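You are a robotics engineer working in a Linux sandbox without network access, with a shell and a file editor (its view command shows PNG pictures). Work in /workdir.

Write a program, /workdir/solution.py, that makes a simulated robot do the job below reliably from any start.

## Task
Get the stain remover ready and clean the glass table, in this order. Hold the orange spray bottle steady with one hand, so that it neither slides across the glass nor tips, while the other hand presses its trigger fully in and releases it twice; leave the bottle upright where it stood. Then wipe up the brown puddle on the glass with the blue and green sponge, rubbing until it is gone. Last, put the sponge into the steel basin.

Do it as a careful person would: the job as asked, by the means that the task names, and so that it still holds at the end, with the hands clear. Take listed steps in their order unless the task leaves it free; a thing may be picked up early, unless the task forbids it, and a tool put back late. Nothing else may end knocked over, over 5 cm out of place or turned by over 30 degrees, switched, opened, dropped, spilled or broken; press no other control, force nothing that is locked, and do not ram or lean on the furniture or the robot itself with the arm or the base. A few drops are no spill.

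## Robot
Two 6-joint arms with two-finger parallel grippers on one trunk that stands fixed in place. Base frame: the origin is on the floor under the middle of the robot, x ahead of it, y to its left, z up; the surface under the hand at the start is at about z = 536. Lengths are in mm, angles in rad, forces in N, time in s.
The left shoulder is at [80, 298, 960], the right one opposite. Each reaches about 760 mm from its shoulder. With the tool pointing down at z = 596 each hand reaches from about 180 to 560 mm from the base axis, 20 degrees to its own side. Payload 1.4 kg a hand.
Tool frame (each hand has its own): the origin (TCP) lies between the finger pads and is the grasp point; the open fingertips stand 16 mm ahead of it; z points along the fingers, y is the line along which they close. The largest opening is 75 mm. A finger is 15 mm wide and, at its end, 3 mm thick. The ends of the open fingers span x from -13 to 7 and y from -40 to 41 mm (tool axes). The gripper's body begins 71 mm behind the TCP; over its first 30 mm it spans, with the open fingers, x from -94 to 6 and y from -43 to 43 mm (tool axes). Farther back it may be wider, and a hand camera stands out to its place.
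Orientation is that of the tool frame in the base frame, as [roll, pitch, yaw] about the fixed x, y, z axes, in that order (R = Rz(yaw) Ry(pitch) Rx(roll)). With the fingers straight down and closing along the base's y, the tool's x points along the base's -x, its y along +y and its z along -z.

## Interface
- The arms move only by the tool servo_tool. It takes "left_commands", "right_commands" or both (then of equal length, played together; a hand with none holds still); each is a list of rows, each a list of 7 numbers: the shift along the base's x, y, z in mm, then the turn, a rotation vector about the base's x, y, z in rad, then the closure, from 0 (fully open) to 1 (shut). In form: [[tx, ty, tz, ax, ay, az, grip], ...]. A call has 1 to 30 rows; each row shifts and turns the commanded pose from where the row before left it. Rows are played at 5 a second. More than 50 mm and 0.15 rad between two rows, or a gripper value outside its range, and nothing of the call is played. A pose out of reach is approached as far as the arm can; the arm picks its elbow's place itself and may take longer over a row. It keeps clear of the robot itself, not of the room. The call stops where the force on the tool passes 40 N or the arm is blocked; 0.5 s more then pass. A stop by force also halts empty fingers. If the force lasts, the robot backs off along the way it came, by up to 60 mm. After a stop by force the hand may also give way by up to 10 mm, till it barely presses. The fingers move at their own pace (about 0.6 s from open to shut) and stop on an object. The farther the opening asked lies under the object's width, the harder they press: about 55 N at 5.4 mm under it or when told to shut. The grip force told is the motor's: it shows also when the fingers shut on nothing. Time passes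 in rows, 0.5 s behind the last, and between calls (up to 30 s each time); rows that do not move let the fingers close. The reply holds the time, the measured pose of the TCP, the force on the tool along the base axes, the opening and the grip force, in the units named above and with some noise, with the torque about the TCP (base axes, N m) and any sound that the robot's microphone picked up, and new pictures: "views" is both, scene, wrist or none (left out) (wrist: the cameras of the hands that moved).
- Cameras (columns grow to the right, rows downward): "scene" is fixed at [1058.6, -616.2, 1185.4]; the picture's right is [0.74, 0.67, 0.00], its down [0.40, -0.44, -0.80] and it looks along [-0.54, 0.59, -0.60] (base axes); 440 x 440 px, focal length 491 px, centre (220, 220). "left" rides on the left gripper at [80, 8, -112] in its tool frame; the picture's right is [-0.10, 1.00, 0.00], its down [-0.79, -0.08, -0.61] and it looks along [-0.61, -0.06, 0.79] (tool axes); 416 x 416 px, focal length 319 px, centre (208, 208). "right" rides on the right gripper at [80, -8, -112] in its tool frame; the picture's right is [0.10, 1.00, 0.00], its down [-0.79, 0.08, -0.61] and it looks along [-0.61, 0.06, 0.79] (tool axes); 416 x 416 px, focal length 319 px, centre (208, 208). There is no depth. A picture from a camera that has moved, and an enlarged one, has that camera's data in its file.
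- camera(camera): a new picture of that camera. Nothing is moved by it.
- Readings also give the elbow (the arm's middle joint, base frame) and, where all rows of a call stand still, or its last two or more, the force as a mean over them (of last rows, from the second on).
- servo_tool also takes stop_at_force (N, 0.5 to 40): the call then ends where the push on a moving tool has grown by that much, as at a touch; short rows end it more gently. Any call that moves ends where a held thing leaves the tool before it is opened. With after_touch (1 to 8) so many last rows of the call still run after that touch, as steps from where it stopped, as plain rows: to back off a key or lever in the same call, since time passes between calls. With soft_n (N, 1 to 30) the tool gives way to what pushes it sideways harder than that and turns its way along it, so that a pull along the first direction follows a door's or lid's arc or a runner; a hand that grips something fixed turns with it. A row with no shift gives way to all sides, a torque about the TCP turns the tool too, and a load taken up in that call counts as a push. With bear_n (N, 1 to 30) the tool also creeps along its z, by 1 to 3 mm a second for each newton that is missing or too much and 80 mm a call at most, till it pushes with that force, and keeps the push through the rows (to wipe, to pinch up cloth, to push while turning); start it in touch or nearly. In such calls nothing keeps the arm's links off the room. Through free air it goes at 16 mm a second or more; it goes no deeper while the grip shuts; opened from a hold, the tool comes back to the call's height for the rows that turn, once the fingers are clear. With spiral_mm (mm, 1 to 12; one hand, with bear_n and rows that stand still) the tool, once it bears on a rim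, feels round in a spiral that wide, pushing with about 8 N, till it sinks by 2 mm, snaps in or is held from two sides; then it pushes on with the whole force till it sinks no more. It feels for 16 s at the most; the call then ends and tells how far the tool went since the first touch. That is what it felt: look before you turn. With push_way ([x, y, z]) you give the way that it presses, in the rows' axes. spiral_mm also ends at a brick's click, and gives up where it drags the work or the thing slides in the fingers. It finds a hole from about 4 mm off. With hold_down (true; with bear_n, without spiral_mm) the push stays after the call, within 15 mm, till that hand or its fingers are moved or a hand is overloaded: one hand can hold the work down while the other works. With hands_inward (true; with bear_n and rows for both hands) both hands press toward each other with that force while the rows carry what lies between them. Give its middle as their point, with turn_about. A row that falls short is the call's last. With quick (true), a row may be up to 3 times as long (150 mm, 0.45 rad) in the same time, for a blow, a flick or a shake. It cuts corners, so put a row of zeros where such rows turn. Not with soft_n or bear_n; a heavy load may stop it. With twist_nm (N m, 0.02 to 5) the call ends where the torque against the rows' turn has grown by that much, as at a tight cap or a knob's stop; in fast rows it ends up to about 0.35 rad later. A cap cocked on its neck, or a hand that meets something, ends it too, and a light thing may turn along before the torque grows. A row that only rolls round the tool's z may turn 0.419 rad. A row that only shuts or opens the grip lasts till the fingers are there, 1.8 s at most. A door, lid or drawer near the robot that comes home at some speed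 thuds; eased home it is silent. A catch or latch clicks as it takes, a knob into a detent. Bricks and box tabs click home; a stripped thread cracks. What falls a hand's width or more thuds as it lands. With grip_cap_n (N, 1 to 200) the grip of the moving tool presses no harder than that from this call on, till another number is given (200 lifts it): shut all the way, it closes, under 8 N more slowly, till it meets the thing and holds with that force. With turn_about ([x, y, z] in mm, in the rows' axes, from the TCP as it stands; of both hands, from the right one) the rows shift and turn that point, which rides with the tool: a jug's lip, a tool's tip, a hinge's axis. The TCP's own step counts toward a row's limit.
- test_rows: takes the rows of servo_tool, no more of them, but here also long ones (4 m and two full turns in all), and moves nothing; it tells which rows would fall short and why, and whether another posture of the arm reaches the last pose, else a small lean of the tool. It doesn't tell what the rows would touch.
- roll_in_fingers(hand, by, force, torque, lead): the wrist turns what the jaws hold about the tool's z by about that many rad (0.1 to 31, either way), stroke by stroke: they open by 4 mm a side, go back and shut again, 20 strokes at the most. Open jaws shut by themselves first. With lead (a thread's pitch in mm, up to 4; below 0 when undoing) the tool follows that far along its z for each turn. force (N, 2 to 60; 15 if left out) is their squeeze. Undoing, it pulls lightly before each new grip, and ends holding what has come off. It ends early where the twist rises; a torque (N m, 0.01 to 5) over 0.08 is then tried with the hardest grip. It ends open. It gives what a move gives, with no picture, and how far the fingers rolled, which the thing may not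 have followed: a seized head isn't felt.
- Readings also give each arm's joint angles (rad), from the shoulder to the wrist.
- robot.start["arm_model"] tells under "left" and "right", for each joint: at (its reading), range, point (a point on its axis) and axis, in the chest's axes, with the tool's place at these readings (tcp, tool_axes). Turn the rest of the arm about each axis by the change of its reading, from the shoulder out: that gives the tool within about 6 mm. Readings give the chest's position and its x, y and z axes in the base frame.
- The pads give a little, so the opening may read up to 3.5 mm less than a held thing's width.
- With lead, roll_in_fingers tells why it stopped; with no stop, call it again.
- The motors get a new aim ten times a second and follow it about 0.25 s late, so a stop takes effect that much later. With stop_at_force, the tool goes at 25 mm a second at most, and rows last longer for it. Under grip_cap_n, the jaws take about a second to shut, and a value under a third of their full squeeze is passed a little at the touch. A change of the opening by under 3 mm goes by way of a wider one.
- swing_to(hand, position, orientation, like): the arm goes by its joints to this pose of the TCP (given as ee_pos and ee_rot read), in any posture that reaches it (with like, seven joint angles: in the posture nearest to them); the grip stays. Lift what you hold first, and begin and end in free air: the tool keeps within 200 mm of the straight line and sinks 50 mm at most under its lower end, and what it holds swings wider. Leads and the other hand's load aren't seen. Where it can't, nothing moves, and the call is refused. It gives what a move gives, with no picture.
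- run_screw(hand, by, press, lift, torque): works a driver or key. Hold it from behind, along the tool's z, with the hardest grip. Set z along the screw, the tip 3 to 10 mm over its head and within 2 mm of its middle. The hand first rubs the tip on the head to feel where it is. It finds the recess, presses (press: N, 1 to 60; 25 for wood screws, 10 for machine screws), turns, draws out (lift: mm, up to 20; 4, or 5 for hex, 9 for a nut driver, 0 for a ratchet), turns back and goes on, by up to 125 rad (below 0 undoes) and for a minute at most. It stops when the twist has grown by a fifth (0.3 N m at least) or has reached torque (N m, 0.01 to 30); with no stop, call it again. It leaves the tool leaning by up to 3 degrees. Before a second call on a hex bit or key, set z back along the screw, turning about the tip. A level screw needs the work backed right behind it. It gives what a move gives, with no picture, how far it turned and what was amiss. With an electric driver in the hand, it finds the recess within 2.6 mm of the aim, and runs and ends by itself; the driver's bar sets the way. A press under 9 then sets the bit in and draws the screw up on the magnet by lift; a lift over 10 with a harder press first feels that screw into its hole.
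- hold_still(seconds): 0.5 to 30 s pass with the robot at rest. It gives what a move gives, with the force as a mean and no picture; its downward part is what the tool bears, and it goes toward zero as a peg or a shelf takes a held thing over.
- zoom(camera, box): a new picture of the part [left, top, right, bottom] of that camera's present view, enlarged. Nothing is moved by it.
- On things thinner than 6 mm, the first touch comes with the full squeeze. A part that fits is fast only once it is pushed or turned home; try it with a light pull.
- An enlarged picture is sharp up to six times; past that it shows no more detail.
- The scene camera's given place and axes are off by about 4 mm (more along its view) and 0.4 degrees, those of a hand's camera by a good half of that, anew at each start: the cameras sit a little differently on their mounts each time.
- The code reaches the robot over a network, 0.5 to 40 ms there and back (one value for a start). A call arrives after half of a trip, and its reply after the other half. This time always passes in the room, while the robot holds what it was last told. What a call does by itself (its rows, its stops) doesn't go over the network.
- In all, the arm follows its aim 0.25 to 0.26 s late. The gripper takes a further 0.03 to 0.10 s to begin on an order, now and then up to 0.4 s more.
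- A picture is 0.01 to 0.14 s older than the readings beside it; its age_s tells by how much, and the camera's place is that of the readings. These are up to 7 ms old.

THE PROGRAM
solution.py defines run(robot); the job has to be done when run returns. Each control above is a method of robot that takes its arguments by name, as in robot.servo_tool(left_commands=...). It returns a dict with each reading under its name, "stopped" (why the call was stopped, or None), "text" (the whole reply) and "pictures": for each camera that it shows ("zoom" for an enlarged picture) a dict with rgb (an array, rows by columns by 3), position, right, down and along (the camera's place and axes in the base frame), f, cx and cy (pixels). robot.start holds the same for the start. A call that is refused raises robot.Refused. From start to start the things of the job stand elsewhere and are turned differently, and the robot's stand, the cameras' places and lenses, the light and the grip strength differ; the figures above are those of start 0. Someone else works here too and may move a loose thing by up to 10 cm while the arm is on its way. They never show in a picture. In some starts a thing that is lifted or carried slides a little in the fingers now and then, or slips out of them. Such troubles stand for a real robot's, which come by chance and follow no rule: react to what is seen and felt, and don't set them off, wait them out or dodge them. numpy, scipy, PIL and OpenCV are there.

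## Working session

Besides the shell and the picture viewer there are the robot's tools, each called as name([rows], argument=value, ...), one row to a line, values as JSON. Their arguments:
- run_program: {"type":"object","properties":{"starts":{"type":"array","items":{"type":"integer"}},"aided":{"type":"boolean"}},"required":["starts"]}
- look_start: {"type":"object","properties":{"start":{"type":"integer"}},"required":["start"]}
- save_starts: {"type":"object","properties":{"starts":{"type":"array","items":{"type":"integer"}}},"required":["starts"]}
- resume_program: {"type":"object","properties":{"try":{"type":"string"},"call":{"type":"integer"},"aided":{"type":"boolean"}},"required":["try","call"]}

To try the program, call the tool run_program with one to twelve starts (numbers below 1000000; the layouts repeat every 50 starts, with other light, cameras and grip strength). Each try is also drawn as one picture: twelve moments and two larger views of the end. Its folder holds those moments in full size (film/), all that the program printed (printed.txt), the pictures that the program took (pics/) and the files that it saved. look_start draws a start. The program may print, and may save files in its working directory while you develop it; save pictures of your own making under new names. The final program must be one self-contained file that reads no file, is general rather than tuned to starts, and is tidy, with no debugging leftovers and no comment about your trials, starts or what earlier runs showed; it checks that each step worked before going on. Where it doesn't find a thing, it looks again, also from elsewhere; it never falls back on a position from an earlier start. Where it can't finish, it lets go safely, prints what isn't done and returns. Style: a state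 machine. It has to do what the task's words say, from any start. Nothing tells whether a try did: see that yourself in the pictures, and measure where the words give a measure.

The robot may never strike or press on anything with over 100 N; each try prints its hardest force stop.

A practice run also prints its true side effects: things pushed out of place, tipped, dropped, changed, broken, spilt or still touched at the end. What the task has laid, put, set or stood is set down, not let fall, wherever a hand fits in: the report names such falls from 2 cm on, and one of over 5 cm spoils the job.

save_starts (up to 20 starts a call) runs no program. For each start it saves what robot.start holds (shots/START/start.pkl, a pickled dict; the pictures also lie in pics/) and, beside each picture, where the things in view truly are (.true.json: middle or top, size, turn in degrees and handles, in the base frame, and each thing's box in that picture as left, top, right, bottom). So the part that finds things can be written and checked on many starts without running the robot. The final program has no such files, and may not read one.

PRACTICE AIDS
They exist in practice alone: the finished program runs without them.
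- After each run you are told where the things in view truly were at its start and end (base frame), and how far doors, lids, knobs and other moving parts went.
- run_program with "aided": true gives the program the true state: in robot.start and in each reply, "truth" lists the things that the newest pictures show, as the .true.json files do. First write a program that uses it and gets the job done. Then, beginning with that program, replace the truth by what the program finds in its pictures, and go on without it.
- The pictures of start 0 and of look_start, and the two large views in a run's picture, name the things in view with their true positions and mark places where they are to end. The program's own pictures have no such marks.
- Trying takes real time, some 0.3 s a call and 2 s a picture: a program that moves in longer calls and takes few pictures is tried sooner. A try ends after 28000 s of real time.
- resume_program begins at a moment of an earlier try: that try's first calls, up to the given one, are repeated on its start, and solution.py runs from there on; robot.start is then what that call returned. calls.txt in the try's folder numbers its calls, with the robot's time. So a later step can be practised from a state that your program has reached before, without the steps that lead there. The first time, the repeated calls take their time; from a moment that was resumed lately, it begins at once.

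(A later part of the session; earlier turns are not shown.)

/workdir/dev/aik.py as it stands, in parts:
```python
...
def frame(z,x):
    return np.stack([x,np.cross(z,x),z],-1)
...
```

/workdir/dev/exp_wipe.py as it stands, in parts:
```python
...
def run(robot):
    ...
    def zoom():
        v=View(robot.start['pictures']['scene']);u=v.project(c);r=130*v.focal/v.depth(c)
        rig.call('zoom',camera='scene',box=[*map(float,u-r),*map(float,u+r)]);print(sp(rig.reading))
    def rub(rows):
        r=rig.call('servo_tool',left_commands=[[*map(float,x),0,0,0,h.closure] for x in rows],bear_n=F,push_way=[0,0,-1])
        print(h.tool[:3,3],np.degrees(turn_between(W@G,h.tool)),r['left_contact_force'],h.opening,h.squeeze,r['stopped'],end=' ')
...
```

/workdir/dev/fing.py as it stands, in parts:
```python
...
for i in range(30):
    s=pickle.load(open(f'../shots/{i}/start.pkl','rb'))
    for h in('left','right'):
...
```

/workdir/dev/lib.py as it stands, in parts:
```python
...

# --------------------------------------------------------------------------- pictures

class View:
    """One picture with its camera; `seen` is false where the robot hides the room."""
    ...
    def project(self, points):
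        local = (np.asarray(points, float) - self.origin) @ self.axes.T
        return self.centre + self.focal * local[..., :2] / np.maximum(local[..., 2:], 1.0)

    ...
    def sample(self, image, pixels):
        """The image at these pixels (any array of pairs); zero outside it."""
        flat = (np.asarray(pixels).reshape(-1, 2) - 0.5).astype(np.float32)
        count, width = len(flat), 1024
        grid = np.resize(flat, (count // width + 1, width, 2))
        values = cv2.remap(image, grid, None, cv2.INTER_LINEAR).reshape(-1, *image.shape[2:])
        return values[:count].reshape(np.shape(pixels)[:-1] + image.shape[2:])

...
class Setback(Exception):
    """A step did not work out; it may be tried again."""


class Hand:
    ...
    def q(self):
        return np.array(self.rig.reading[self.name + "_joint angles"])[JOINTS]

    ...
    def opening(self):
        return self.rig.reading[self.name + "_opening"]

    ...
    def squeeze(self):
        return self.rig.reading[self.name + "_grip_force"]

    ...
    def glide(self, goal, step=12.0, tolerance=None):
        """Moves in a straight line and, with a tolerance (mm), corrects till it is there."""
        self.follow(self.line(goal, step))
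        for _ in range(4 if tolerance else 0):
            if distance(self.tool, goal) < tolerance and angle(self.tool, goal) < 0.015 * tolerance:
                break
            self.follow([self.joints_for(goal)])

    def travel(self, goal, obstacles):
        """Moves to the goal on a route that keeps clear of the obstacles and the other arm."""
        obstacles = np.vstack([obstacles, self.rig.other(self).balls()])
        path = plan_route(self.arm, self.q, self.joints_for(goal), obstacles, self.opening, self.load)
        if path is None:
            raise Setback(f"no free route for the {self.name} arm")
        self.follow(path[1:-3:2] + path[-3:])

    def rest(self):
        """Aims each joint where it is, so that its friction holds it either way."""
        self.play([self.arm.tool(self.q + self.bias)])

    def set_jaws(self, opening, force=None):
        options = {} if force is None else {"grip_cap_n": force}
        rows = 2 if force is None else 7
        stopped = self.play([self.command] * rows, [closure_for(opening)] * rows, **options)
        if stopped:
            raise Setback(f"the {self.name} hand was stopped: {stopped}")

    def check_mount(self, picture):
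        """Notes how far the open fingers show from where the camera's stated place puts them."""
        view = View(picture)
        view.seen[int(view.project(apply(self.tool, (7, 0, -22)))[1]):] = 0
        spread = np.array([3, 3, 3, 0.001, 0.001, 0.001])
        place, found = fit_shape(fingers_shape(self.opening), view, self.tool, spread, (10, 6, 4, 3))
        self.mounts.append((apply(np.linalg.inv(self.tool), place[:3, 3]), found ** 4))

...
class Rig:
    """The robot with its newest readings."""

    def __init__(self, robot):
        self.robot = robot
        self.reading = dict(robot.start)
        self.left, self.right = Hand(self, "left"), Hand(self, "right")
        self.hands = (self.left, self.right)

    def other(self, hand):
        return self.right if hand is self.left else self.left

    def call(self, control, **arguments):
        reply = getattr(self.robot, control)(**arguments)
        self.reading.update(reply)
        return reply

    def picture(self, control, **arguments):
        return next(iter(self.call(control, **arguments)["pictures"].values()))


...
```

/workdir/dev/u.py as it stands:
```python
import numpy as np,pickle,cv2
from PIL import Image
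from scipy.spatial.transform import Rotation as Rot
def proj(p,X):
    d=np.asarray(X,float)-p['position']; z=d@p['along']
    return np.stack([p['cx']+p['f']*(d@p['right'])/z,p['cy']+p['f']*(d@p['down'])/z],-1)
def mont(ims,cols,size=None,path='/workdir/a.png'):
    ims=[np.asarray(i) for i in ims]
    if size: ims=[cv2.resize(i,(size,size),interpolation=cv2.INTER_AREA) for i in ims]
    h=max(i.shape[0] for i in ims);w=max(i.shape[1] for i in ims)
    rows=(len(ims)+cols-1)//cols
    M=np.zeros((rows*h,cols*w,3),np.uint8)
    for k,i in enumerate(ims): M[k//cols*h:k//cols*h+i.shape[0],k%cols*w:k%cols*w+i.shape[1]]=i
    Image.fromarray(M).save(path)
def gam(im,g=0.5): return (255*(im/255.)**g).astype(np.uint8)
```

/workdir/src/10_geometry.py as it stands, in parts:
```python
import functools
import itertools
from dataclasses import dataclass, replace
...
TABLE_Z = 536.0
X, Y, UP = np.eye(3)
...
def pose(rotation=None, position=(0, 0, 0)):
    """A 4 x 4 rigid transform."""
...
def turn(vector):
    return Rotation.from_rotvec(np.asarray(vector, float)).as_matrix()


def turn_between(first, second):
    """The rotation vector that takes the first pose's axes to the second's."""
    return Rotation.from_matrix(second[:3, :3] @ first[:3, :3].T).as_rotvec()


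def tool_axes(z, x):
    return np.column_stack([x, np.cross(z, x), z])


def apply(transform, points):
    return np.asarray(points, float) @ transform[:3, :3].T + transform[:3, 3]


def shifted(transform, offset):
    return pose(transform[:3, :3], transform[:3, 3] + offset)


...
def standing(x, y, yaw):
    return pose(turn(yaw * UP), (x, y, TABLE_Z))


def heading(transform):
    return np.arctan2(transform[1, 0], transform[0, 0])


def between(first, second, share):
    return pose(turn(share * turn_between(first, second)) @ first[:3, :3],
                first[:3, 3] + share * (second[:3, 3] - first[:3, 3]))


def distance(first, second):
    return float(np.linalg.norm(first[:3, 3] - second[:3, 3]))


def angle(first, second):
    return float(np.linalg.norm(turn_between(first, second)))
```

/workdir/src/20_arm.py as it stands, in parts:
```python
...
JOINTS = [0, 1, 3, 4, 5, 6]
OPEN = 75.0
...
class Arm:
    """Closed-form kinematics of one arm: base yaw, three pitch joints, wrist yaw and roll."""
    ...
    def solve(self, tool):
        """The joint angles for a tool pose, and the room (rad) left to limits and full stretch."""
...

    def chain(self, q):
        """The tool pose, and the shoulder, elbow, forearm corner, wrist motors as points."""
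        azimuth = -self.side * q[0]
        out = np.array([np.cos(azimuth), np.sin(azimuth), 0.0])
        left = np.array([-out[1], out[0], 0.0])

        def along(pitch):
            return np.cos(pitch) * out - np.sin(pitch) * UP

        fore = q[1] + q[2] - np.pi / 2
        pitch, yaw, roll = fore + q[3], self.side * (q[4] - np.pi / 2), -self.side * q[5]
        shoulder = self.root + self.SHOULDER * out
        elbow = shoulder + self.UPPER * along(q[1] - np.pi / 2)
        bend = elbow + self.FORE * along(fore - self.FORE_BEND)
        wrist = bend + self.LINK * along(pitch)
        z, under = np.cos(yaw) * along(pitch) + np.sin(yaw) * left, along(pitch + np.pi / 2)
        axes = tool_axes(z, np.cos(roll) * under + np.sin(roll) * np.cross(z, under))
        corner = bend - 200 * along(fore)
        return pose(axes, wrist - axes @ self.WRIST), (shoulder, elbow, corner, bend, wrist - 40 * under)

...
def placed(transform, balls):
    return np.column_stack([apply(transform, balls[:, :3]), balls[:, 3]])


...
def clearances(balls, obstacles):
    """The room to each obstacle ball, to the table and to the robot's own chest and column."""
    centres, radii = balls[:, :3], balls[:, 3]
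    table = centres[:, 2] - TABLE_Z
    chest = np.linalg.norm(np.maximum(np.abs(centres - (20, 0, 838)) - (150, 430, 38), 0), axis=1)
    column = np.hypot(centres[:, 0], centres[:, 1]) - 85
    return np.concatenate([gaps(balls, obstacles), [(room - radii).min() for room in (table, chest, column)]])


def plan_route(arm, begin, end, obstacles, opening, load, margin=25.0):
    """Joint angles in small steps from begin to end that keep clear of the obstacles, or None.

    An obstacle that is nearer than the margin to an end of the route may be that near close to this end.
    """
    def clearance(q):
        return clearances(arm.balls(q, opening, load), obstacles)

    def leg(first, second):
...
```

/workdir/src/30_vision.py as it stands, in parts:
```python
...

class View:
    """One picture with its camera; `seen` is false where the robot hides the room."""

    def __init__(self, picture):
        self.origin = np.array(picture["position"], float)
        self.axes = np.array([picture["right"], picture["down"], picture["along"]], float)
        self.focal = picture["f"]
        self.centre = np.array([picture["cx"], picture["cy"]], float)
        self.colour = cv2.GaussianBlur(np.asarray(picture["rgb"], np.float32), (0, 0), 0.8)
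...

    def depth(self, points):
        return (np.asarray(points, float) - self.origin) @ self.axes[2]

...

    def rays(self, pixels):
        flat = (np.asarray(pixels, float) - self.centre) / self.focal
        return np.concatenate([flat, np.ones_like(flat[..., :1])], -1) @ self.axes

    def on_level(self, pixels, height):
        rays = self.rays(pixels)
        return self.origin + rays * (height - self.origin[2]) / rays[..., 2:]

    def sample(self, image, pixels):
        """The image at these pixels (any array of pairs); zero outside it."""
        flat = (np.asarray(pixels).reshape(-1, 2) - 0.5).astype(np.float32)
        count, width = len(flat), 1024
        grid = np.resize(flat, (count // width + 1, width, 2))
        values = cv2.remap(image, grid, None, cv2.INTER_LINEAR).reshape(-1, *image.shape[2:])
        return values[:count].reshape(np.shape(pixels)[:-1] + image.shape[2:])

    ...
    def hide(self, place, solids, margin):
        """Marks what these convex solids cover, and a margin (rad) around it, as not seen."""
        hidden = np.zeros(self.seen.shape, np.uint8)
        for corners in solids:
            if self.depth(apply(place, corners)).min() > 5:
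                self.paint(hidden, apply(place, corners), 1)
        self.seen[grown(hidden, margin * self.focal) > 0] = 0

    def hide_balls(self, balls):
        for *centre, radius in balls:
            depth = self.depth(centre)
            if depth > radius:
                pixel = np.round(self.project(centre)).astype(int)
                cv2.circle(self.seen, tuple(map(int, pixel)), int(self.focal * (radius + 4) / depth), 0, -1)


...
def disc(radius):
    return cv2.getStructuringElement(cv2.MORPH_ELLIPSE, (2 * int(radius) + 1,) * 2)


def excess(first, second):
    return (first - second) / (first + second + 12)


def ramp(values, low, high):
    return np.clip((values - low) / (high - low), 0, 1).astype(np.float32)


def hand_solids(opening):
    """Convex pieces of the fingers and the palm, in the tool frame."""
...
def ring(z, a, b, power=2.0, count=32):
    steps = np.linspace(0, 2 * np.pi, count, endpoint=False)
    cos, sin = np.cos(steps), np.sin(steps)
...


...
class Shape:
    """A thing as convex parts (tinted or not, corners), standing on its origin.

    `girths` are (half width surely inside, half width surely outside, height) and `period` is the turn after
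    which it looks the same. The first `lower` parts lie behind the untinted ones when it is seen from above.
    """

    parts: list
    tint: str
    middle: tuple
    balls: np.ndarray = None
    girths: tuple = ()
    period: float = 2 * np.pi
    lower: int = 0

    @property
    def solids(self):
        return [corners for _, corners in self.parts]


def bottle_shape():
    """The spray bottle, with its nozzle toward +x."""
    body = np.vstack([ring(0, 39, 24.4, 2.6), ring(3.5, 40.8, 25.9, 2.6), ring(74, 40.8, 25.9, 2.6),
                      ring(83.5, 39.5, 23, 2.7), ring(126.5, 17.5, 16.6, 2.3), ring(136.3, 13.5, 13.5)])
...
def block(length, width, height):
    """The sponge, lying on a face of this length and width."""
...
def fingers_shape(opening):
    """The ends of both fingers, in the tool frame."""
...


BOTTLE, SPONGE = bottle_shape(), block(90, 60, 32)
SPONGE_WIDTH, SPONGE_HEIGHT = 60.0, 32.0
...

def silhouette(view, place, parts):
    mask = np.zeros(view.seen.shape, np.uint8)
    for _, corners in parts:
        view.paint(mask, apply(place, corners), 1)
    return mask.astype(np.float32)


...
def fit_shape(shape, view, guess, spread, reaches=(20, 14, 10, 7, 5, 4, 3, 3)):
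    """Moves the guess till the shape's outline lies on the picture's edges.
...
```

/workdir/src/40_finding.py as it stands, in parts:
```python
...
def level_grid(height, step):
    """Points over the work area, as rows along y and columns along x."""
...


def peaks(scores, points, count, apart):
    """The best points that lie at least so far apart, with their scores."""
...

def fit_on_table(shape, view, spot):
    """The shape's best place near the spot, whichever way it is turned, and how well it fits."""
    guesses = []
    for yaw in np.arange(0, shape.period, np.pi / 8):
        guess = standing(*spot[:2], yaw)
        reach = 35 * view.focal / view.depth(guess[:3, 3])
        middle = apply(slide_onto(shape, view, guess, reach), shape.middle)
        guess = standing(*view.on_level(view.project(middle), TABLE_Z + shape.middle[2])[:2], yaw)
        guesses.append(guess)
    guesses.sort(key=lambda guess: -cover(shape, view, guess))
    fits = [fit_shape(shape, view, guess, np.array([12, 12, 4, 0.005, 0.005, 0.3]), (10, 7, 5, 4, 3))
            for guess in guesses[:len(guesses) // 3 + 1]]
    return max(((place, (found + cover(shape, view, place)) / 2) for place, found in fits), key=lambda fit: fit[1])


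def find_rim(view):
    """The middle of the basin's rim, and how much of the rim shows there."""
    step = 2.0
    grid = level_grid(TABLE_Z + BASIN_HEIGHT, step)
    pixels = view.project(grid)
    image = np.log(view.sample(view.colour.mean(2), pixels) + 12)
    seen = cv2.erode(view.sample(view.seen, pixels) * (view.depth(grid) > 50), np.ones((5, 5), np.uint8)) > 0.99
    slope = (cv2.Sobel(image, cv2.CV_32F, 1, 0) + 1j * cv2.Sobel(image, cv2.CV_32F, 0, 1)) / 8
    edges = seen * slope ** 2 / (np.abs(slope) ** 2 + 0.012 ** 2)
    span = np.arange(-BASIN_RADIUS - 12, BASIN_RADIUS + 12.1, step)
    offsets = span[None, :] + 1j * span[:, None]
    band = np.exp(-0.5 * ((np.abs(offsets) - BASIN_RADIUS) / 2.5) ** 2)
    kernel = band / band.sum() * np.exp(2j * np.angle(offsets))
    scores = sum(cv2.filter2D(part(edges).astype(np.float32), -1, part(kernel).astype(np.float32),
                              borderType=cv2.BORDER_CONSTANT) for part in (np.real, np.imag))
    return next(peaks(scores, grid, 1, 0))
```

run_program(starts=[13,19,23,15], aided=true)

```text
start 13: the program crashed; ended at 14 s after 12 calls; force stops 0; side effects: sponge is still touched; sponge was laid on the spill, not wiped over it; picture: runs/016_start13/film.png
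truly, at the start (base frame, mm): small spray bottle middle [525.0, -83.0, 648.0], turned -33.0 degrees; small spray bottle trigger middle [499.0, -66.0, 716.0], turned to -0.0 degrees (shut 0.0, open 20.0); sponge middle [530.0, 329.0, 552.0]; steel basin middle [675.0, -295.0, 575.0], turned 59.0 degrees
truly, at the end (base frame, mm): small spray bottle middle [525.0, -83.0, 648.0], turned -33.0 degrees; small spray bottle trigger middle [499.0, -66.0, 716.0], turned to -0.0 degrees (shut 0.0, open 20.0); sponge middle [527.0, 329.0, 553.0]; steel basin middle [675.0, -295.0, 575.0], turned 59.0 degrees; navy trainer middle [542.0, 366.0, 206.0], turned -67.0 degrees; navy trainer middle [556.0, 257.0, 206.0], turned -72.0 degrees; white-soled trainer middle [651.0, 174.0, 209.0], turned -76.0 degrees
truly, parts that move: small spray bottle trigger turns from 0 (shut) to 20 (open) degrees: -0 at the start, -0 to -0 on the way, -0 at the end
45 0 3
puddle [393.7  99.8 536. ] 3772
see 1.0 [ 1.2 -3.9 11.8] [-4.2 -0.4  0.2]
see 1.0 [-1.4 -3.  10. ] [-4.1 -0.4  0.1]
see 0.88 [-1.4 -5.1  7.6] [-3.6 -0.1  0.1]
Traceback (most recent call last):
  File "solution.py", line 889, in run
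    h.rest();h.set_jaws(OP);print('held',h.opening,h.squeeze);h.look();print(sp(rig.reading))
             ~~~~~~~~~~^^^^
  File "solution.py", line 701, in set_jaws
    raise Setback(f"the {self.name} hand was stopped: {stopped}")
<run_path>.Setback: the left hand was stopped: stopped in row 2 (left hand): the held thing left the tool; the commanded pose is now the measured one

start 19: the program ran to its end; ended at 56 s after 36 calls; force stops 0; side effects: sponge is still touched; picture: runs/016_start19/film.png
truly, at the start (base frame, mm): small spray bottle middle [472.0, -128.0, 648.0], turned 38.0 degrees; small spray bottle trigger middle [448.0, -146.0, 716.0], turned to -0.0 degrees (shut 0.0, open 20.0); sponge middle [423.0, 320.0, 552.0]; steel basin middle [713.0, -282.0, 575.0], turned 147.0 degrees
truly, at the end (base frame, mm): small spray bottle middle [472.0, -128.0, 648.0], turned 38.0 degrees; small spray bottle trigger middle [448.0, -146.0, 716.0], turned to -0.0 degrees (shut 0.0, open 20.0); sponge middle [443.0, 265.0, 596.0]; steel basin middle [713.0, -282.0, 575.0], turned 147.0 degrees; navy trainer middle [556.0, 257.0, 206.0], turned -72.0 degrees; navy trainer middle [542.0, 366.0, 206.0], turned -67.0 degrees
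truly, parts that move: small spray bottle trigger turns from 0 (shut) to 20 (open) degrees: -0 at the start, -0 to -0 on the way, -0 at the end
36 0 3
puddle [399.3 100.2 536. ] 3508
see 1.0 [-9.5  8.7  9.3] [3.8 4.2 1.2]
see 0.99 [-6.6  7.   8.7] [4.3 4.6 1. ]
see 0.98 [-4.6  6.4  6.8] [4.6 4.6 0.7]
held 37.5 9.0
[[423.0, 320.0, 553.0]]
lifted 37.1 8.5 [[424.0, 320.0, 594.0]]
W [392.7 106.2 564.1]
[351.8 120.3 566.9] [-0.2 -0.2  0.3] [-3.8, 1.1, 6.8] 37.4 8.9 None 
[424.5  95.3 556.4] [1.4 4.2 0.4] [-2.4, 1.7, 4.5] 37.6 8.1 None [[462.0, 72.0, 554.0]]
[400.7  96.2 561.2] [ -6.7 -12.2   0.6] [3.3, 0.7, 9.7] 37.5 10.1 None [[407.0, 95.0, 553.0]]
[396.6 107.1 558.7] [ 4.6 10.1  0.2] [0.6, -2.1, 4.5] 37.6 10.0 None [[422.0, 90.0, 552.0]]
[392.6 109.6 546. ] [ 4.6 10.2  0.3] [2.6, -2.1, -1.5] 37.5 9.5 None [[442.0, 80.0, 552.0]]
[442.7  86.5 616.8] [350.3 121.6 564.7] [[453.0, 78.0, 607.0]]
[[443.0, 265.0, 595.0]]
[[443.0, 265.0, 596.0]]

start 23: the program ran to its end; ended at 63 s after 37 calls; force stops 0; side effects: sponge is still touched; picture: runs/016_start23/film.png
truly, at the start (base frame, mm): small spray bottle middle [517.0, 49.0, 648.0], turned -90.0 degrees; small spray bottle trigger middle [517.0, 79.0, 716.0], turned to -0.0 degrees (shut 0.0, open 20.0); sponge middle [414.0, 334.0, 552.0]; steel basin middle [578.0, -229.0, 575.0], turned 128.0 degrees
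truly, at the end (base frame, mm): small spray bottle middle [517.0, 50.0, 648.0], turned -97.0 degrees; small spray bottle trigger middle [521.0, 80.0, 716.0], turned to -0.0 degrees (shut 0.0, open 20.0); sponge middle [340.0, 253.0, 606.0]; steel basin middle [578.0, -229.0, 575.0], turned 128.0 degrees
truly, parts that move: small spray bottle trigger turns from 0 (shut) to 20 (open) degrees: -0 at the start, -0 to -0 on the way, -0 at the end
45 1 3
puddle [371.1 124.7 536. ] 5720
see 1.0 [-2.3 -0.4 10.7] [-2.8  0.1 -3.4]
see 0.96 [-3.8 -1.9  9.3] [-2.9 -0.  -3.6]
see 0.84 [-4.6 -2.6  6.2] [-2.6 -0.4 -4.2]
held 46.1 6.6
[[414.0, 334.0, 552.0]]
lifted 46.0 5.4 [[412.0, 333.0, 593.0]]
W [362.8 124.7 563. ]
[346.9  82.  564.3] [-0.1 -0.1  0.5] [-3.0, 1.2, 6.7] 46.0 6.1 None 
[387.8 160.1 559.3] [-3.7  0.9  0.5] [-3.6, -4.4, 8.6] 46.0 6.3 None [[394.0, 160.0, 552.0]]
[354.6  84.2 560.5] [ 2.8 -2.3  0.9] [-1.2, 5.6, 9.9] 46.0 6.4 None [[367.0, 101.0, 552.0]]
[357.2  83.  555.6] [ 2.6 -2.6  1. ] [-0.2, 5.9, 8.8] 46.2 7.1 None [[370.0, 99.0, 551.0]]
[359.5  81.6 552.6] [ 2.6 -3.2  1. ] [-0.7, 5.2, 8.6] 46.2 7.0 None [[372.0, 97.0, 551.0]]
[340.9  74.1 614.5] [345.5  83.3 561.6] [[351.0, 85.0, 603.0]]
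[[340.0, 253.0, 605.0]]
[[340.0, 253.0, 606.0]]

start 15: the program ran to its end; ended at 66 s after 40 calls; force stops 0; side effects: sponge is still touched; picture: runs/016_start15/film.png
truly, at the start (base frame, mm): small spray bottle middle [364.0, -34.0, 648.0], turned 53.0 degrees; small spray bottle trigger middle [346.0, -58.0, 716.0], turned to -0.0 degrees (shut 0.0, open 20.0); sponge middle [369.0, 293.0, 552.0]; steel basin middle [517.0, -347.0, 575.0], turned -26.0 degrees
truly, at the end (base frame, mm): small spray bottle middle [364.0, -34.0, 648.0], turned 53.0 degrees; small spray bottle trigger middle [346.0, -58.0, 716.0], turned to -0.0 degrees (shut 0.0, open 20.0); sponge middle [348.0, 245.0, 600.0]; steel basin middle [517.0, -347.0, 575.0], turned -26.0 degrees
truly, parts that move: small spray bottle trigger turns from 0 (shut) to 20 (open) degrees: -0 at the start, -0 to -0 on the way, -0 at the end
36 1 3
puddle [373.3 119.1 536. ] 6080
see 1.0 [-6.2  5.6 11.1] [2.4 2.6 1.7]
see 1.0 [-6.3  4.  10.1] [2.6 2.8 1.6]
see 0.96 [-5.6  3.7  8.6] [2.9 2.6 1.7]
held 37.8 8.9
[[371.0, 294.0, 553.0]]
lifted 37.5 7.7 [[368.0, 296.0, 594.0]]
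W [364.9 123.1 565.8]
[351.2  79.5 566.1] [0.5 0.7 0. ] [0.9, 0.2, 5.6] 37.8 9.3 None 
[380.4 146.8 559.6] [-6.   2.1  0.3] [-3.8, -6.2, 9.4] 37.0 10.5 None [[386.0, 140.0, 551.0]]
[357.1  84.8 562. ] [ 4.3 -0.9 -0. ] [-1.6, 8.6, 10.9] 36.7 9.8 None [[369.0, 91.0, 552.0]]
[358.7  86.  559.8] [ 4.5 -1.  -0.1] [-1.1, 8.4, 11.5] 37.3 10.2 None [[371.0, 92.0, 552.0]]
[359.7  85.5 557.4] [ 4.6 -1.5 -0.1] [-1.2, 7.8, 12.8] 36.9 11.1 None [[371.0, 91.0, 551.0]]
[346.9  70.1 615.3] [349.3  81.5 559.1] [[356.0, 72.0, 597.0]]
[[348.0, 245.0, 600.0]]
[[348.0, 245.0, 600.0]]
```

```bash
cd /workdir/dev; cat > t.py <<'E'
from u import *
import glob
ims=[]
def yel(f):
    a=cv2.GaussianBlur(np.array(Image.open(f).convert('RGB')).astype(np.float32),(0,0),1.5)
    y=np.log((a[...,0]+5)/(a[...,2]+5));m=np.median(y)
    return cv2.applyColorMap(np.clip((y-m)/.15*255+40,0,255).astype(np.uint8),cv2.COLORMAP_TURBO)[...,::-1]
def raw(f): return gam(np.array(Image.open(f).convert('RGB')),.75)
for s in(19,23,15):
    L=sorted(glob.glob(f'../runs/016_start{s}/pics/*left.png'));Z=sorted(glob.glob(f'../runs/016_start{s}/pics/*zoom.png'))
    ims+=[raw(L[-4]),raw(Z[0]),raw(Z[1]),raw(L[-1]),yel(Z[-2]),yel(Z[-1])]
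mont(ims,6,266)
E
python3 t.py
```

```text
(no output)
```

View /workdir/a.png

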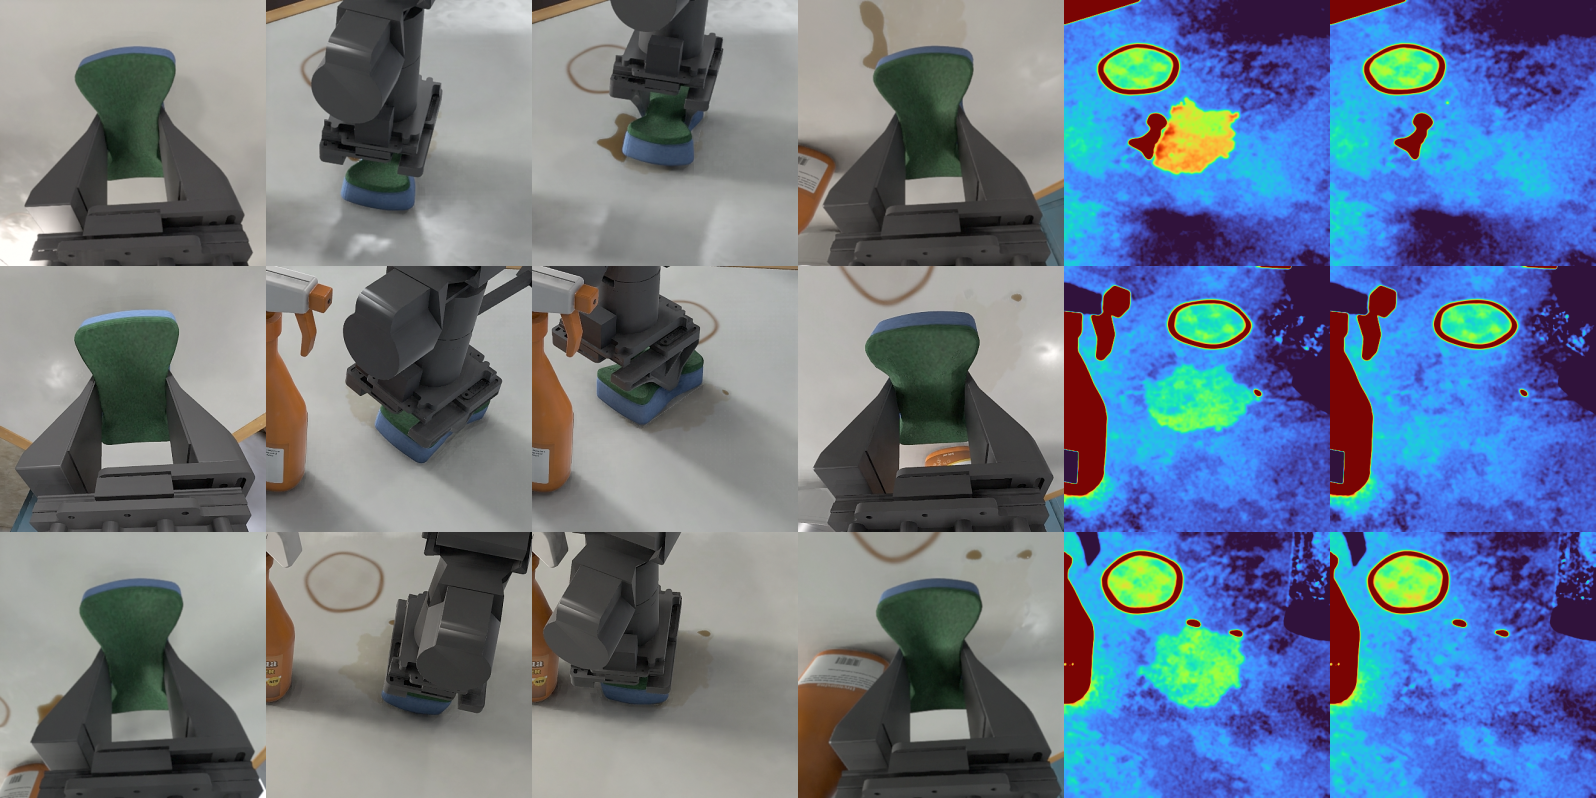

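```bash
cd /workdir && cat src/[1-6]* > dev/lib.py; cd dev; cat > t.py <<'E'
from lib import *
from u import *
import pickle,json,time
ims=[]
for i in (0,2,22,8):
    s=pickle.load(open(f'../shots/{i}/start.pkl','rb'));v=View(s['pictures']['scene'])
    xs,ys=np.meshgrid(np.arange(0,1600,4.),np.arange(1200,-600,-4.))
    def R(z): return v.sample(v.colour,v.project(np.dstack([xs,ys,xs*0+z])))
    im=gam(R(0),.6);t=R(536);br=((t[...,0]-t[...,2])/(t[...,0]+t[...,2]+12)>.3)&(xs<950)&(ys<600)
    im[br]=(255,0,0)
    im[::50]=200;im[:,::50]=200
    ims.append(im)
mont(ims,4)
a=np.array(Image.open('/workdir/runs/016_start19/pics/'+sorted(__import__('os').listdir('/workdir/runs/016_start19/pics'))[-1].replace('.json','.png')))
E
python3 t.py
```

```text
(no output)
```

View /workdir/a.png

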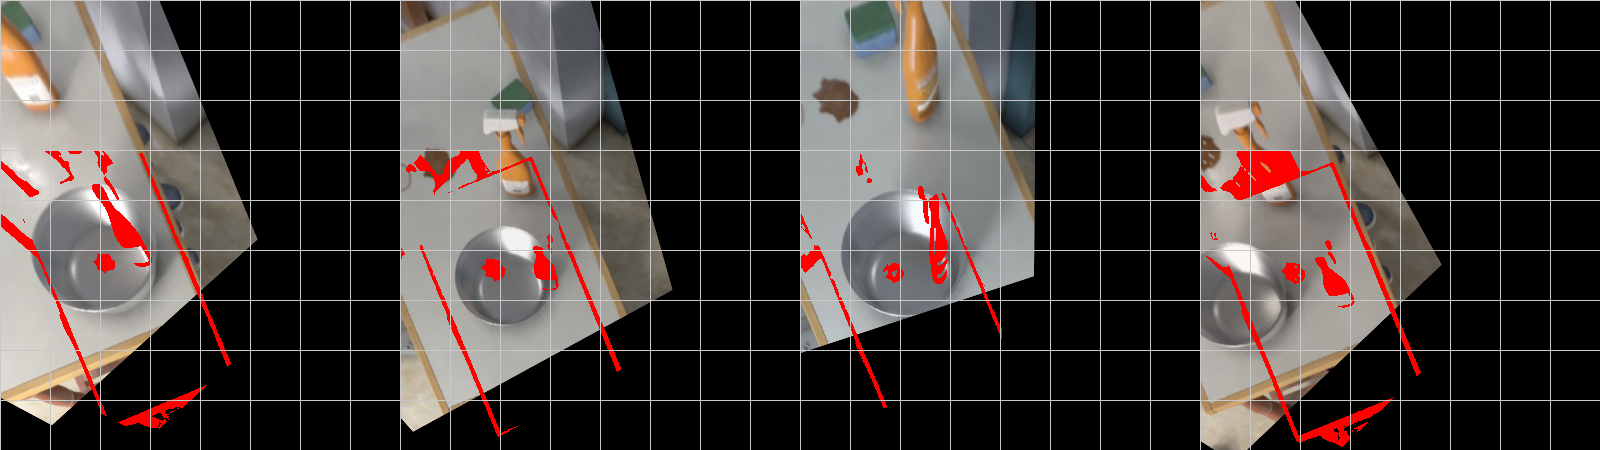

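```bash
cd /workdir && cat > src/00_head.py <<'E'
"""Prime a spray bottle with two hands, wipe up a puddle with a sponge and put the sponge into a basin.

The scene camera finds the things. Each hand then homes in with its own camera by fitting the thing's outline,
which also tells how far the soft arm lies from where it reads. The job itself is the state machine `Job`.
Lengths are in mm, angles in rad and forces in N, in the robot's base frame unless told otherwise.
"""

E
python3 - <<'E'
p='/workdir/src/10_geometry.py';s=open(p).read()
s=s.replace("import functools\n","import collections\nimport enum\nimport functools\n")
s=s.replace('''def heading(''','''def pointing_down(position, yaw=0.0):
    return pose(turn(yaw * UP) @ tool_axes(-UP, -X), position)


def levelled(place, pivot):
    """Where a thing stands on the table, if it shows at this place to a camera that leans about the pivot."""
    upright = pose(turn(np.cross(place[:3, 2], UP)), pivot) @ shifted(place, -pivot)
    return standing(*upright[:2, 3], heading(upright))


def heading(''')
s=s.replace('''def distance(''','''def distance(''')
open(p,'w').write(s)

p='/workdir/src/20_arm.py';s=open(p).read()
s=s.replace('''    def chain(self, q):''','''    def nearest(self, tool):
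        """The joint angles for a tool pose, which may lean a little at the edge of the reach; else None."""
        q, room = self.solve(tool)
        if room > 0.01:
            return q

        def misfit(trial):
            reached = self.tool(trial)
            return np.concatenate([reached[:3, 3] - tool[:3, 3], 40 * turn_between(reached, tool)])

        low, high = self.low + 0.01, self.high - 0.01
        low[2] = self.FORE_BEND + 0.13
        fit = least_squares(misfit, np.clip(q, low, high), bounds=(low, high))
        return fit.x if np.linalg.norm(fit.fun) < 4 else None

    def chain(self, q):''')
s=s.replace('''    """The room to each obstacle ball, to the table and to the robot's own chest and column."""''','''    """The room to each obstacle ball, and then to the table, its sides and the robot's chest and column."""''')
s=s.replace('''    chest = np''','''    sides = 560 - np.abs(centres[:, 1])
    chest = np''').replace("(table, chest, column)","(table, sides, chest, column)")
s=s.replace('''def plan_route(''','''def unblocked(eye, points, balls):
    """Which points show from the eye past these balls."""
    rays, centres = points - eye, balls[:, :3] - eye
    outside = np.linalg.norm(centres, axis=1) > balls[:, 3] + 5
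    shares = np.clip(rays @ centres.T / (rays ** 2).sum(1)[:, None], 0, 1)
    misses = np.linalg.norm(shares[..., None] * rays[:, None] - centres, axis=2)
    return ~((misses < balls[:, 3]) & outside).any(1)


def plan_route(''')
open(p,'w').write(s)

p='/workdir/src/30_vision.py';s=open(p).read()
old=s[s.index('class View:'):s.index('    def depth(self')]
new='''class Camera:
    """A pinhole camera; its place has the picture's right, its down and the line of sight as axes."""

    def __init__(self, picture):
        axes = np.array([picture["right"], picture["down"], picture["along"]], float).T
        self.place = pose(axes, picture["position"])
        self.focal = picture["f"]
        self.centre = np.array([picture["cx"], picture["cy"]], float)
        self.size = np.array(np.shape(picture["rgb"])[1::-1])

    @property
    def origin(self):
        return self.place[:3, 3]

    @property
    def axes(self):
        return self.place[:3, :3].T

'''
s=s.replace(old,new)
old=s[s.index('    def rays(self'):s.index('    def sample(self')]
new='''    def on_level(self, pixel, height):
        ray = np.append((pixel - self.centre) / self.focal, 1.0) @ self.axes
        return self.origin + ray * (height - self.origin[2]) / ray[2]

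    def would_show(self, points, balls):
        pixels = self.project(points)
        return ((pixels > 12) & (pixels < self.size - 12)).all(1) & unblocked(self.origin, points, balls)


class View(Camera):
    """One picture with its camera; `seen` is zero where something known hides the room."""

    def __init__(self, picture):
        super().__init__(picture)
        self.colour = cv2.GaussianBlur(np.asarray(picture["rgb"], np.float32), (0, 0), 0.8)
        self.seen = np.ones(self.colour.shape[:2], np.float32)
        red, green, blue = cv2.split(self.colour)
        self.tints = {
            "orange": ramp(excess(red, green), 0.10, 0.22),
            "blue-green": ramp(excess(np.maximum(green, blue), red), 0.09, 0.20),
            "dark": 4 * ramp(-np.log(red + green + blue + 30), -7.0, -3.4),
        }

    def shows(self, points):
        return (self.sample(self.seen, self.project(points)) > 0.99) & (self.depth(points) > 20)

'''
s=s.replace(old,new)
s=s.replace('''            if depth > radius:
''','''            if depth > radius + 5:
''')
s=s.replace('''    lower: int = 0

    @property
    def solids(self):
        return [corners for _, corners in self.parts]
''','''    lower: int = 0

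    @property
    def solids(self):
        return [corners for _, corners in self.parts]

    @property
    def size(self):
        return np.ptp(np.vstack(self.solids), axis=0)
''')
old=s[s.index('BOTTLE, SPONGE ='):s.index('def silhouette')]
new='''BOTTLE = bottle_shape()
SPONGES = [block(90, 60, 32), block(90, 32, 60)]
BASIN_RADIUS, BASIN_HEIGHT, BASIN_FLOOR = 120.0, 77.0, 3.0
BASIN_SOLID = np.vstack([ring(0, 88, 88), ring(BASIN_HEIGHT, 125, 125)])
BASIN_BALLS = np.array([(*point, 9) for z, radius in ((BASIN_HEIGHT - 6, 116), (48, 106), (22, 94))
                        for point in ring(z, radius, radius, count=36)])


'''
s=s.replace(old,new)
open(p,'w').write(s)

p='/workdir/src/40_finding.py';s=open(p).read()
s=s.replace("def fit_on_table(shape, view, spot):","def fit_on_table(shape, view, spot, lean):")
s=s.replace('''    """The shape's best place near the spot, whichever way it is turned, and how well it fits."""''','''    """The shape's best place near the spot, and how well it fits, if the camera may be off by `lean`."""''')
s=s.replace('''        guess = standing(*view.on_level(view.project(middle), TABLE_Z + shape.middle[2])[:2], yaw)
        guesses.append(guess)
''','''        guesses.append(standing(*view.on_level(view.project(middle), TABLE_Z + shape.middle[2])[:2], yaw))
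''')
s=s.replace('''    fits = [fit_shape(shape, view, guess, np.array([12, 12, 4, 0.005, 0.005, 0.3]), (10, 7, 5, 4, 3))
            for guess in guesses[:len(guesses) // 3 + 1]]
''','''    spread = np.array([12, 12, 4 + 100 * lean, lean, lean, 0.3])
    fits = [fit_shape(shape, view, guess, spread, (14, 10, 7, 5, 4, 3)) for guess in guesses[:len(guesses) // 3 + 1]]
''')
old=s[s.index('def find_rim'):]
new='''def find_rim(view):
    """The basin's place, and how well the part of its rim that is in view shows."""
    step = 2.0
    grid = level_grid(TABLE_Z + BASIN_HEIGHT, step)
    image = np.log(view.sample(view.colour.mean(2), view.project(grid)) + 12)
    seen = cv2.erode(view.shows(grid).astype(np.float32), disc(2))
    slope = (cv2.Sobel(image, cv2.CV_32F, 1, 0) + 1j * cv2.Sobel(image, cv2.CV_32F, 0, 1)) / 8
    edges = seen * slope ** 2 / (np.abs(slope) ** 2 + 0.012 ** 2)
    span = np.arange(-BASIN_RADIUS - 12, BASIN_RADIUS + 12.1, step)
    offsets = span[None, :] + 1j * span[:, None]
    band = np.exp(-0.5 * ((np.abs(offsets) - BASIN_RADIUS) / 2.5) ** 2)
    radial = band * np.exp(2j * np.angle(offsets))

    def along_rim(values, weights):
        return cv2.filter2D(values.astype(np.float32), -1, (weights / band.sum()).astype(np.float32),
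                            borderType=cv2.BORDER_CONSTANT)

    scores = along_rim(edges.real, radial.real) + along_rim(edges.imag, radial.imag)
    middle, score = next(peaks(scores / np.maximum(along_rim(seen, band), 0.5), grid, 1, 0))
    return standing(*middle[:2], 0), score


class Stains:
    """A map of the table's level, put together from several views: what has been seen, and what is brown."""

    CELL = 2.0
    GRID = level_grid(TABLE_Z, CELL)

    def __init__(self):
        self.seen = np.zeros(self.GRID.shape[:2], bool)
        self.brown = np.zeros_like(self.seen)

    def add(self, view):
        rays = self.GRID - view.origin
        seen = view.shows(self.GRID) & (-rays[..., 2] > 0.4 * np.linalg.norm(rays, axis=2))
        red, _, blue = cv2.split(view.sample(view.colour, view.project(self.GRID)))
        tone = cv2.GaussianBlur(np.log((red + 8) / (blue + 8)), (0, 0), 0.7)
        glass = seen & (np.abs(tone) < 0.25)
        if glass.any():
            self.brown |= seen & ~self.widened(self.seen, -6) & (tone > np.median(tone[glass]) + 0.2)
            self.seen |= self.widened(seen, -2)

    def widened(self, cells, by):
        change = cv2.dilate if by > 0 else cv2.erode
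        return change(cells.astype(np.uint8), disc(abs(by) / self.CELL)) > 0

    def patches(self, cells, least):
        count, labels, stats, _ = cv2.connectedComponentsWithStats(cells.astype(np.uint8))
        return [labels == k for k in range(1, count) if stats[k, cv2.CC_STAT_AREA] * self.CELL ** 2 >= least]

    def puddle(self):
        """The cells of the thickest compact brown patch with clean glass around it, or None."""
        def thickness(patch):
            return cv2.distanceTransform(patch.astype(np.uint8), cv2.DIST_L2, 3).max() * self.CELL

        def stands_alone(patch):
            around = self.widened(patch, 20) & ~self.widened(patch, 6) & self.seen
            return np.ptp(self.GRID[patch], axis=0).max() < 180 and self.brown[around].sum() < 0.15 * around.sum()

        filled = self.widened(self.widened(self.brown, 3), -3)
        patches = [patch for patch in self.patches(filled, 300) if stands_alone(patch)]
        whole = [patch for patch in patches if thickness(patch) > 22 and self.seen[self.widened(patch, 6)].all()]
        return max(whole or patches, key=thickness, default=None), bool(whole)

    def remains(self, region):
        """The points of the brown patches that lie mostly in the region."""
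        patches = [patch for patch in self.patches(self.brown & self.widened(region, 70), 8)
                   if region[patch].mean() > 0.6]
        return self.GRID[np.any([np.zeros_like(region), *patches], axis=0)]
'''
s=s.replace(old,new).replace('''"""The cells of the thickest compact brown patch with clean glass around it, or None."""''','''"""The thickest compact brown patch with clean glass around it (or None), and whether it is a whole puddle."""''')
open(p,'w').write(s)
E
cat > src/50_motion.py <<'E'
# --------------------------------------------------------------------------- moving

class Setback(Exception):
    """A step did not work out; it may be tried again."""


@dataclass
class Load:
    """What a hand holds, and the tool's pose in that thing's frame."""

    shape: Shape
    grasp: np.ndarray

    @property
    def balls(self):
        return placed(np.linalg.inv(self.grasp), self.shape.balls)


class Hand:
    """Drives one arm and its camera.

    The joints stick, so each is aimed past its goal by its slack. The tool lies off its reading by `twist` and
    `shift`, which the camera measures; all poses given to a hand or told by it have that error taken out.
    """

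    SLACK = np.array([4.5, 13.5, 7.0, 6.0, 5.0, 5.0]) / 1000

    def __init__(self, rig, name):
        self.rig, self.name = rig, name
        self.arm = Arm(rig.robot.start, name)
        self.command, self.closure, self.bias = self.reported, 0.0, np.zeros(6)
        self.twist, self.shift = np.eye(3), np.zeros(3)
        self.load = None
        self.camera = Camera(rig.robot.start["pictures"][name])
        self.mount = np.linalg.inv(self.reported) @ self.camera.place
        self.mount_errors = [(np.zeros(3), 0.01)]

    @property
    def reported(self):
        reading = self.rig.reading
        return pose(Rotation.from_euler("xyz", reading[self.name + "_ee_rot"]).as_matrix(),
                    reading[self.name + "_ee_pos"])

    @property
    def tool(self):
        return pose(self.twist @ self.reported[:3, :3], self.reported[:3, 3] + self.shift)

    @property
    def q(self):
        return np.array(self.rig.reading[self.name + "_joint angles"])[JOINTS]

    @property
    def opening(self):
        return self.rig.reading[self.name + "_opening"]

    @property
    def squeeze(self):
        return self.rig.reading[self.name + "_grip_force"]

    @property
    def cargo(self):
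        return None if self.load is None else self.load.balls

    def balls(self):
        return self.arm.balls(self.q, self.opening, self.cargo) + [*self.shift, 0]

    def play(self, aims, closures, **options):
        """Commands these tool poses, as the robot reads them, one a row."""
        rows = []
        for aim, closure in zip(aims, closures):
            shift, rotation = aim[:3, 3] - self.command[:3, 3], turn_between(self.command, aim)
            count = int(max(np.linalg.norm(shift) / 48, np.linalg.norm(rotation) / 0.145)) + 1
            rows += [np.round([*shift / count, *rotation / count, closure], 6).tolist()] * count
            self.command, self.closure = aim, closure
        for first in range(0, len(rows), 30):
            reply = self.rig.call("servo_tool", **{self.name + "_commands": rows[first:first + 30]}, **options)
            if reply["stopped"]:
                self.command, self.bias = self.reported, np.zeros(6)
                raise Setback(f"the {self.name} arm {reply['stopped']}")

    def follow(self, path, closures=None, touching=False, **options):
        """Takes the arm through these joint angles, one set a row; in free air it learns how each joint sags."""
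        aim, last, way = self.arm.solve(self.command)[0], self.q, np.zeros(6)
        aims = []
        for q in path:
            moves = np.abs(q - last) > 0.0012
            way = np.where(moves, np.sign(q - last), way)
            last = np.where(moves, q, last)
            aim = np.clip(np.where(moves, q + self.bias + way * self.SLACK, aim), self.arm.low, self.arm.high)
            aims.append(self.arm.tool(aim))
        self.play(aims, closures or [self.closure] * len(aims), **options)
        if not touching:
            lag = aim - self.q - way * self.SLACK
            self.bias = np.clip(np.where(way != 0, 0.3 * self.bias + 0.7 * lag, self.bias), -0.03, 0.03)

    def joints_for(self, tool):
        q = self.arm.nearest(pose(self.twist.T @ tool[:3, :3], tool[:3, 3] - self.shift))
        if q is None:
            raise Setback(f"the {self.name} arm does not reach there")
        return q

    def glide(self, goal, step=10.0, tolerance=None, touching=False):
        """Moves in a straight line and, with a tolerance (mm), corrects till it is there."""
        begin = self.tool
        count = int(max(distance(begin, goal) / step, angle(begin, goal) / 0.1)) + 1
        path = [self.joints_for(between(begin, goal, k / count)) for k in range(1, count + 1)]
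        self.follow(path, touching=touching)
        for _ in range(4 if tolerance else 0):
            aim = self.arm.tool(path[-1])
            if distance(self.reported, aim) < tolerance and angle(self.reported, aim) < 0.015 * tolerance:
                break
            self.follow(path[-1:])

    def withdraw(self, offset):
        """Moves straight by the offset, or by as much of it as the arm reaches."""
        for share in (1.0, 0.7, 0.4):
            if self.arm.nearest(shifted(self.reported, share * offset)) is not None:
                self.glide(shifted(self.tool, share * offset))
                return

    def route(self, goal, obstacles):
        return plan_route(self.arm, self.q, self.joints_for(goal), obstacles - [*self.shift, 0],
                          self.opening, self.cargo)

    def travel(self, goal, obstacles):
        """Moves to the goal on a route that keeps clear of the obstacles and the other arm."""
        path = self.route(goal, np.vstack([obstacles, self.rig.other(self).balls()]))
        if path is None:
            raise Setback(f"the {self.name} arm has no free route")
        self.follow(path[1:-3:2] + path[-3:])

    def rest(self):
        """Aims each joint where it is, so that its friction holds it either way."""
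        self.play([self.arm.tool(self.q + self.bias)], [self.closure])

    def set_jaws(self, opening, force=None):
        options, rows = ({}, 3) if force is None else ({"grip_cap_n": force}, 7)
        self.play([self.command] * rows, [closure_for(opening)] * rows, **options)

    def check_mount(self, picture):
        """Notes how far the open fingers show from where the camera's stated place puts them."""
        view, tool = View(picture), self.reported
        view.seen[int(view.project(apply(tool, (7, 0, -22)))[1]):] = 0
        spread = np.array([3, 3, 3, 0.001, 0.001, 0.001])
        place, found = fit_shape(fingers_shape(self.opening), view, tool, spread, (10, 6, 4, 3))
        self.mount_errors.append((apply(np.linalg.inv(tool), place[:3, 3]), found ** 4))

    def eye_at(self, tool):
        errors, weights = zip(*self.mount_errors)
        return tool @ shifted(self.mount, -np.average(errors, 0, weights))

    def look(self):
        picture = self.rig.picture("camera", camera=self.name)
        if self.opening > OPEN - 3 and len(self.mount_errors) < 6:
            self.check_mount(picture)
        view = View(picture)
        view.place = self.eye_at(self.tool)
        view.hide(self.tool, hand_solids(self.opening), 0.02)
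        view.hide_balls(self.rig.other(self).balls())
        if self.load:
            view.hide(self.tool @ np.linalg.inv(self.load.grasp), self.load.shape.solids, 0.04)
        return view

    def correct(self, seen, place):
        """Takes the hand to lie so that a thing which shows at `seen` is at `place`."""
        tool = place @ np.linalg.inv(seen) @ self.tool
        self.twist, self.shift = tool[:3, :3] @ self.reported[:3, :3].T, tool[:3, 3] - self.reported[:3, 3]

    def forget_error(self):
        self.twist, self.shift = np.eye(3), np.zeros(3)

    def level_on(self, seen):
        """Corrects the hand's lean and height by a thing that stands on the table, and gives the thing's place."""
        place = levelled(seen, self.tool[:3, 3])
        self.correct(seen, place)
        return place


def closure_for(opening):
    return float(np.clip(1 - opening / OPEN, 0, 1))


class Rig:
    """The robot with its newest readings."""

    def __init__(self, robot):
        self.robot = robot
        self.reading = dict(robot.start)
        self.camera = Camera(robot.start["pictures"]["scene"])
        self.left, self.right = Hand(self, "left"), Hand(self, "right")
        self.hands = (self.left, self.right)

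    def other(self, hand):
        return self.right if hand is self.left else self.left

    def call(self, control, **arguments):
        try:
            reply = getattr(self.robot, control)(**arguments)
        except self.robot.Refused as refusal:
            raise Setback(f"{control} was refused: {refusal}") from refusal
        self.reading.update(reply)
        return reply

    def picture(self, control, **arguments):
        return next(iter(self.call(control, **arguments)["pictures"].values()))

    def look(self, around=None, radius=0.0):
        """The scene camera's view, or its part within the radius of a point, without what the arms hide."""
        if around is None:
            view = View(self.picture("camera", camera="scene"))
        else:
            half = np.clip(radius * self.camera.focal / self.camera.depth(around), 30, self.camera.size.min() / 2)
            middle = np.clip(self.camera.project(around), half, self.camera.size - half)
            view = View(self.picture("zoom", camera="scene", box=[*(middle - half).tolist(), *(middle + half).tolist()]))
        for hand in self.hands:
            view.hide_balls(hand.balls() + [0, 0, 0, 6])
        return view


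E
cd dev; cat > t.py <<'E'
import pickle,numpy as np
np.set_printoptions(suppress=True,precision=0,linewidth=200)
A=np.array([[*s['left_ee_pos'],*s['right_ee_pos']] for s in (pickle.load(open(f'../shots/{i}/start.pkl','rb')) for i in range(30))]);print(A.min(0),A.max(0))
from PIL import Image
import cv2,glob
for s in(19,23,15):
    f=sorted(glob.glob(f'../runs/016_start{s}/pics/*zoom.png'))[-1];a=cv2.GaussianBlur(np.array(Image.open(f).convert('RGB')).astype(np.float32),(0,0),2);t=np.log((a[...,0]+8)/(a[...,2]+8));t-=np.median(t)
    n,L,S,C=cv2.connectedComponentsWithStats((t>.12).astype(np.uint8));print(s,[(int(S[k,4]),round(float(t[L==k].max()),2),round(float(np.median(t[L==k])),2)) for k in range(1,n) if S[k,4]>5])
E
python3 t.py
```

```text
[ 332.  114.  827.  323. -220.  830.] [411. 319. 928. 427. -52. 935.]
19 [(2675, 0.74, 0.6), (2026, 0.35, 0.18), (1961, 0.46, 0.39)]
23 [(131, 0.43, 0.24), (3873, 1.29, 0.98), (1931, 0.39, 0.18), (14246, 1.63, 1.13), (73, 0.36, 0.2)]
15 [(2640, 0.4, 0.2), (8079, 1.27, 0.92), (192, 0.61, 0.31), (142, 0.45, 0.26)]
```

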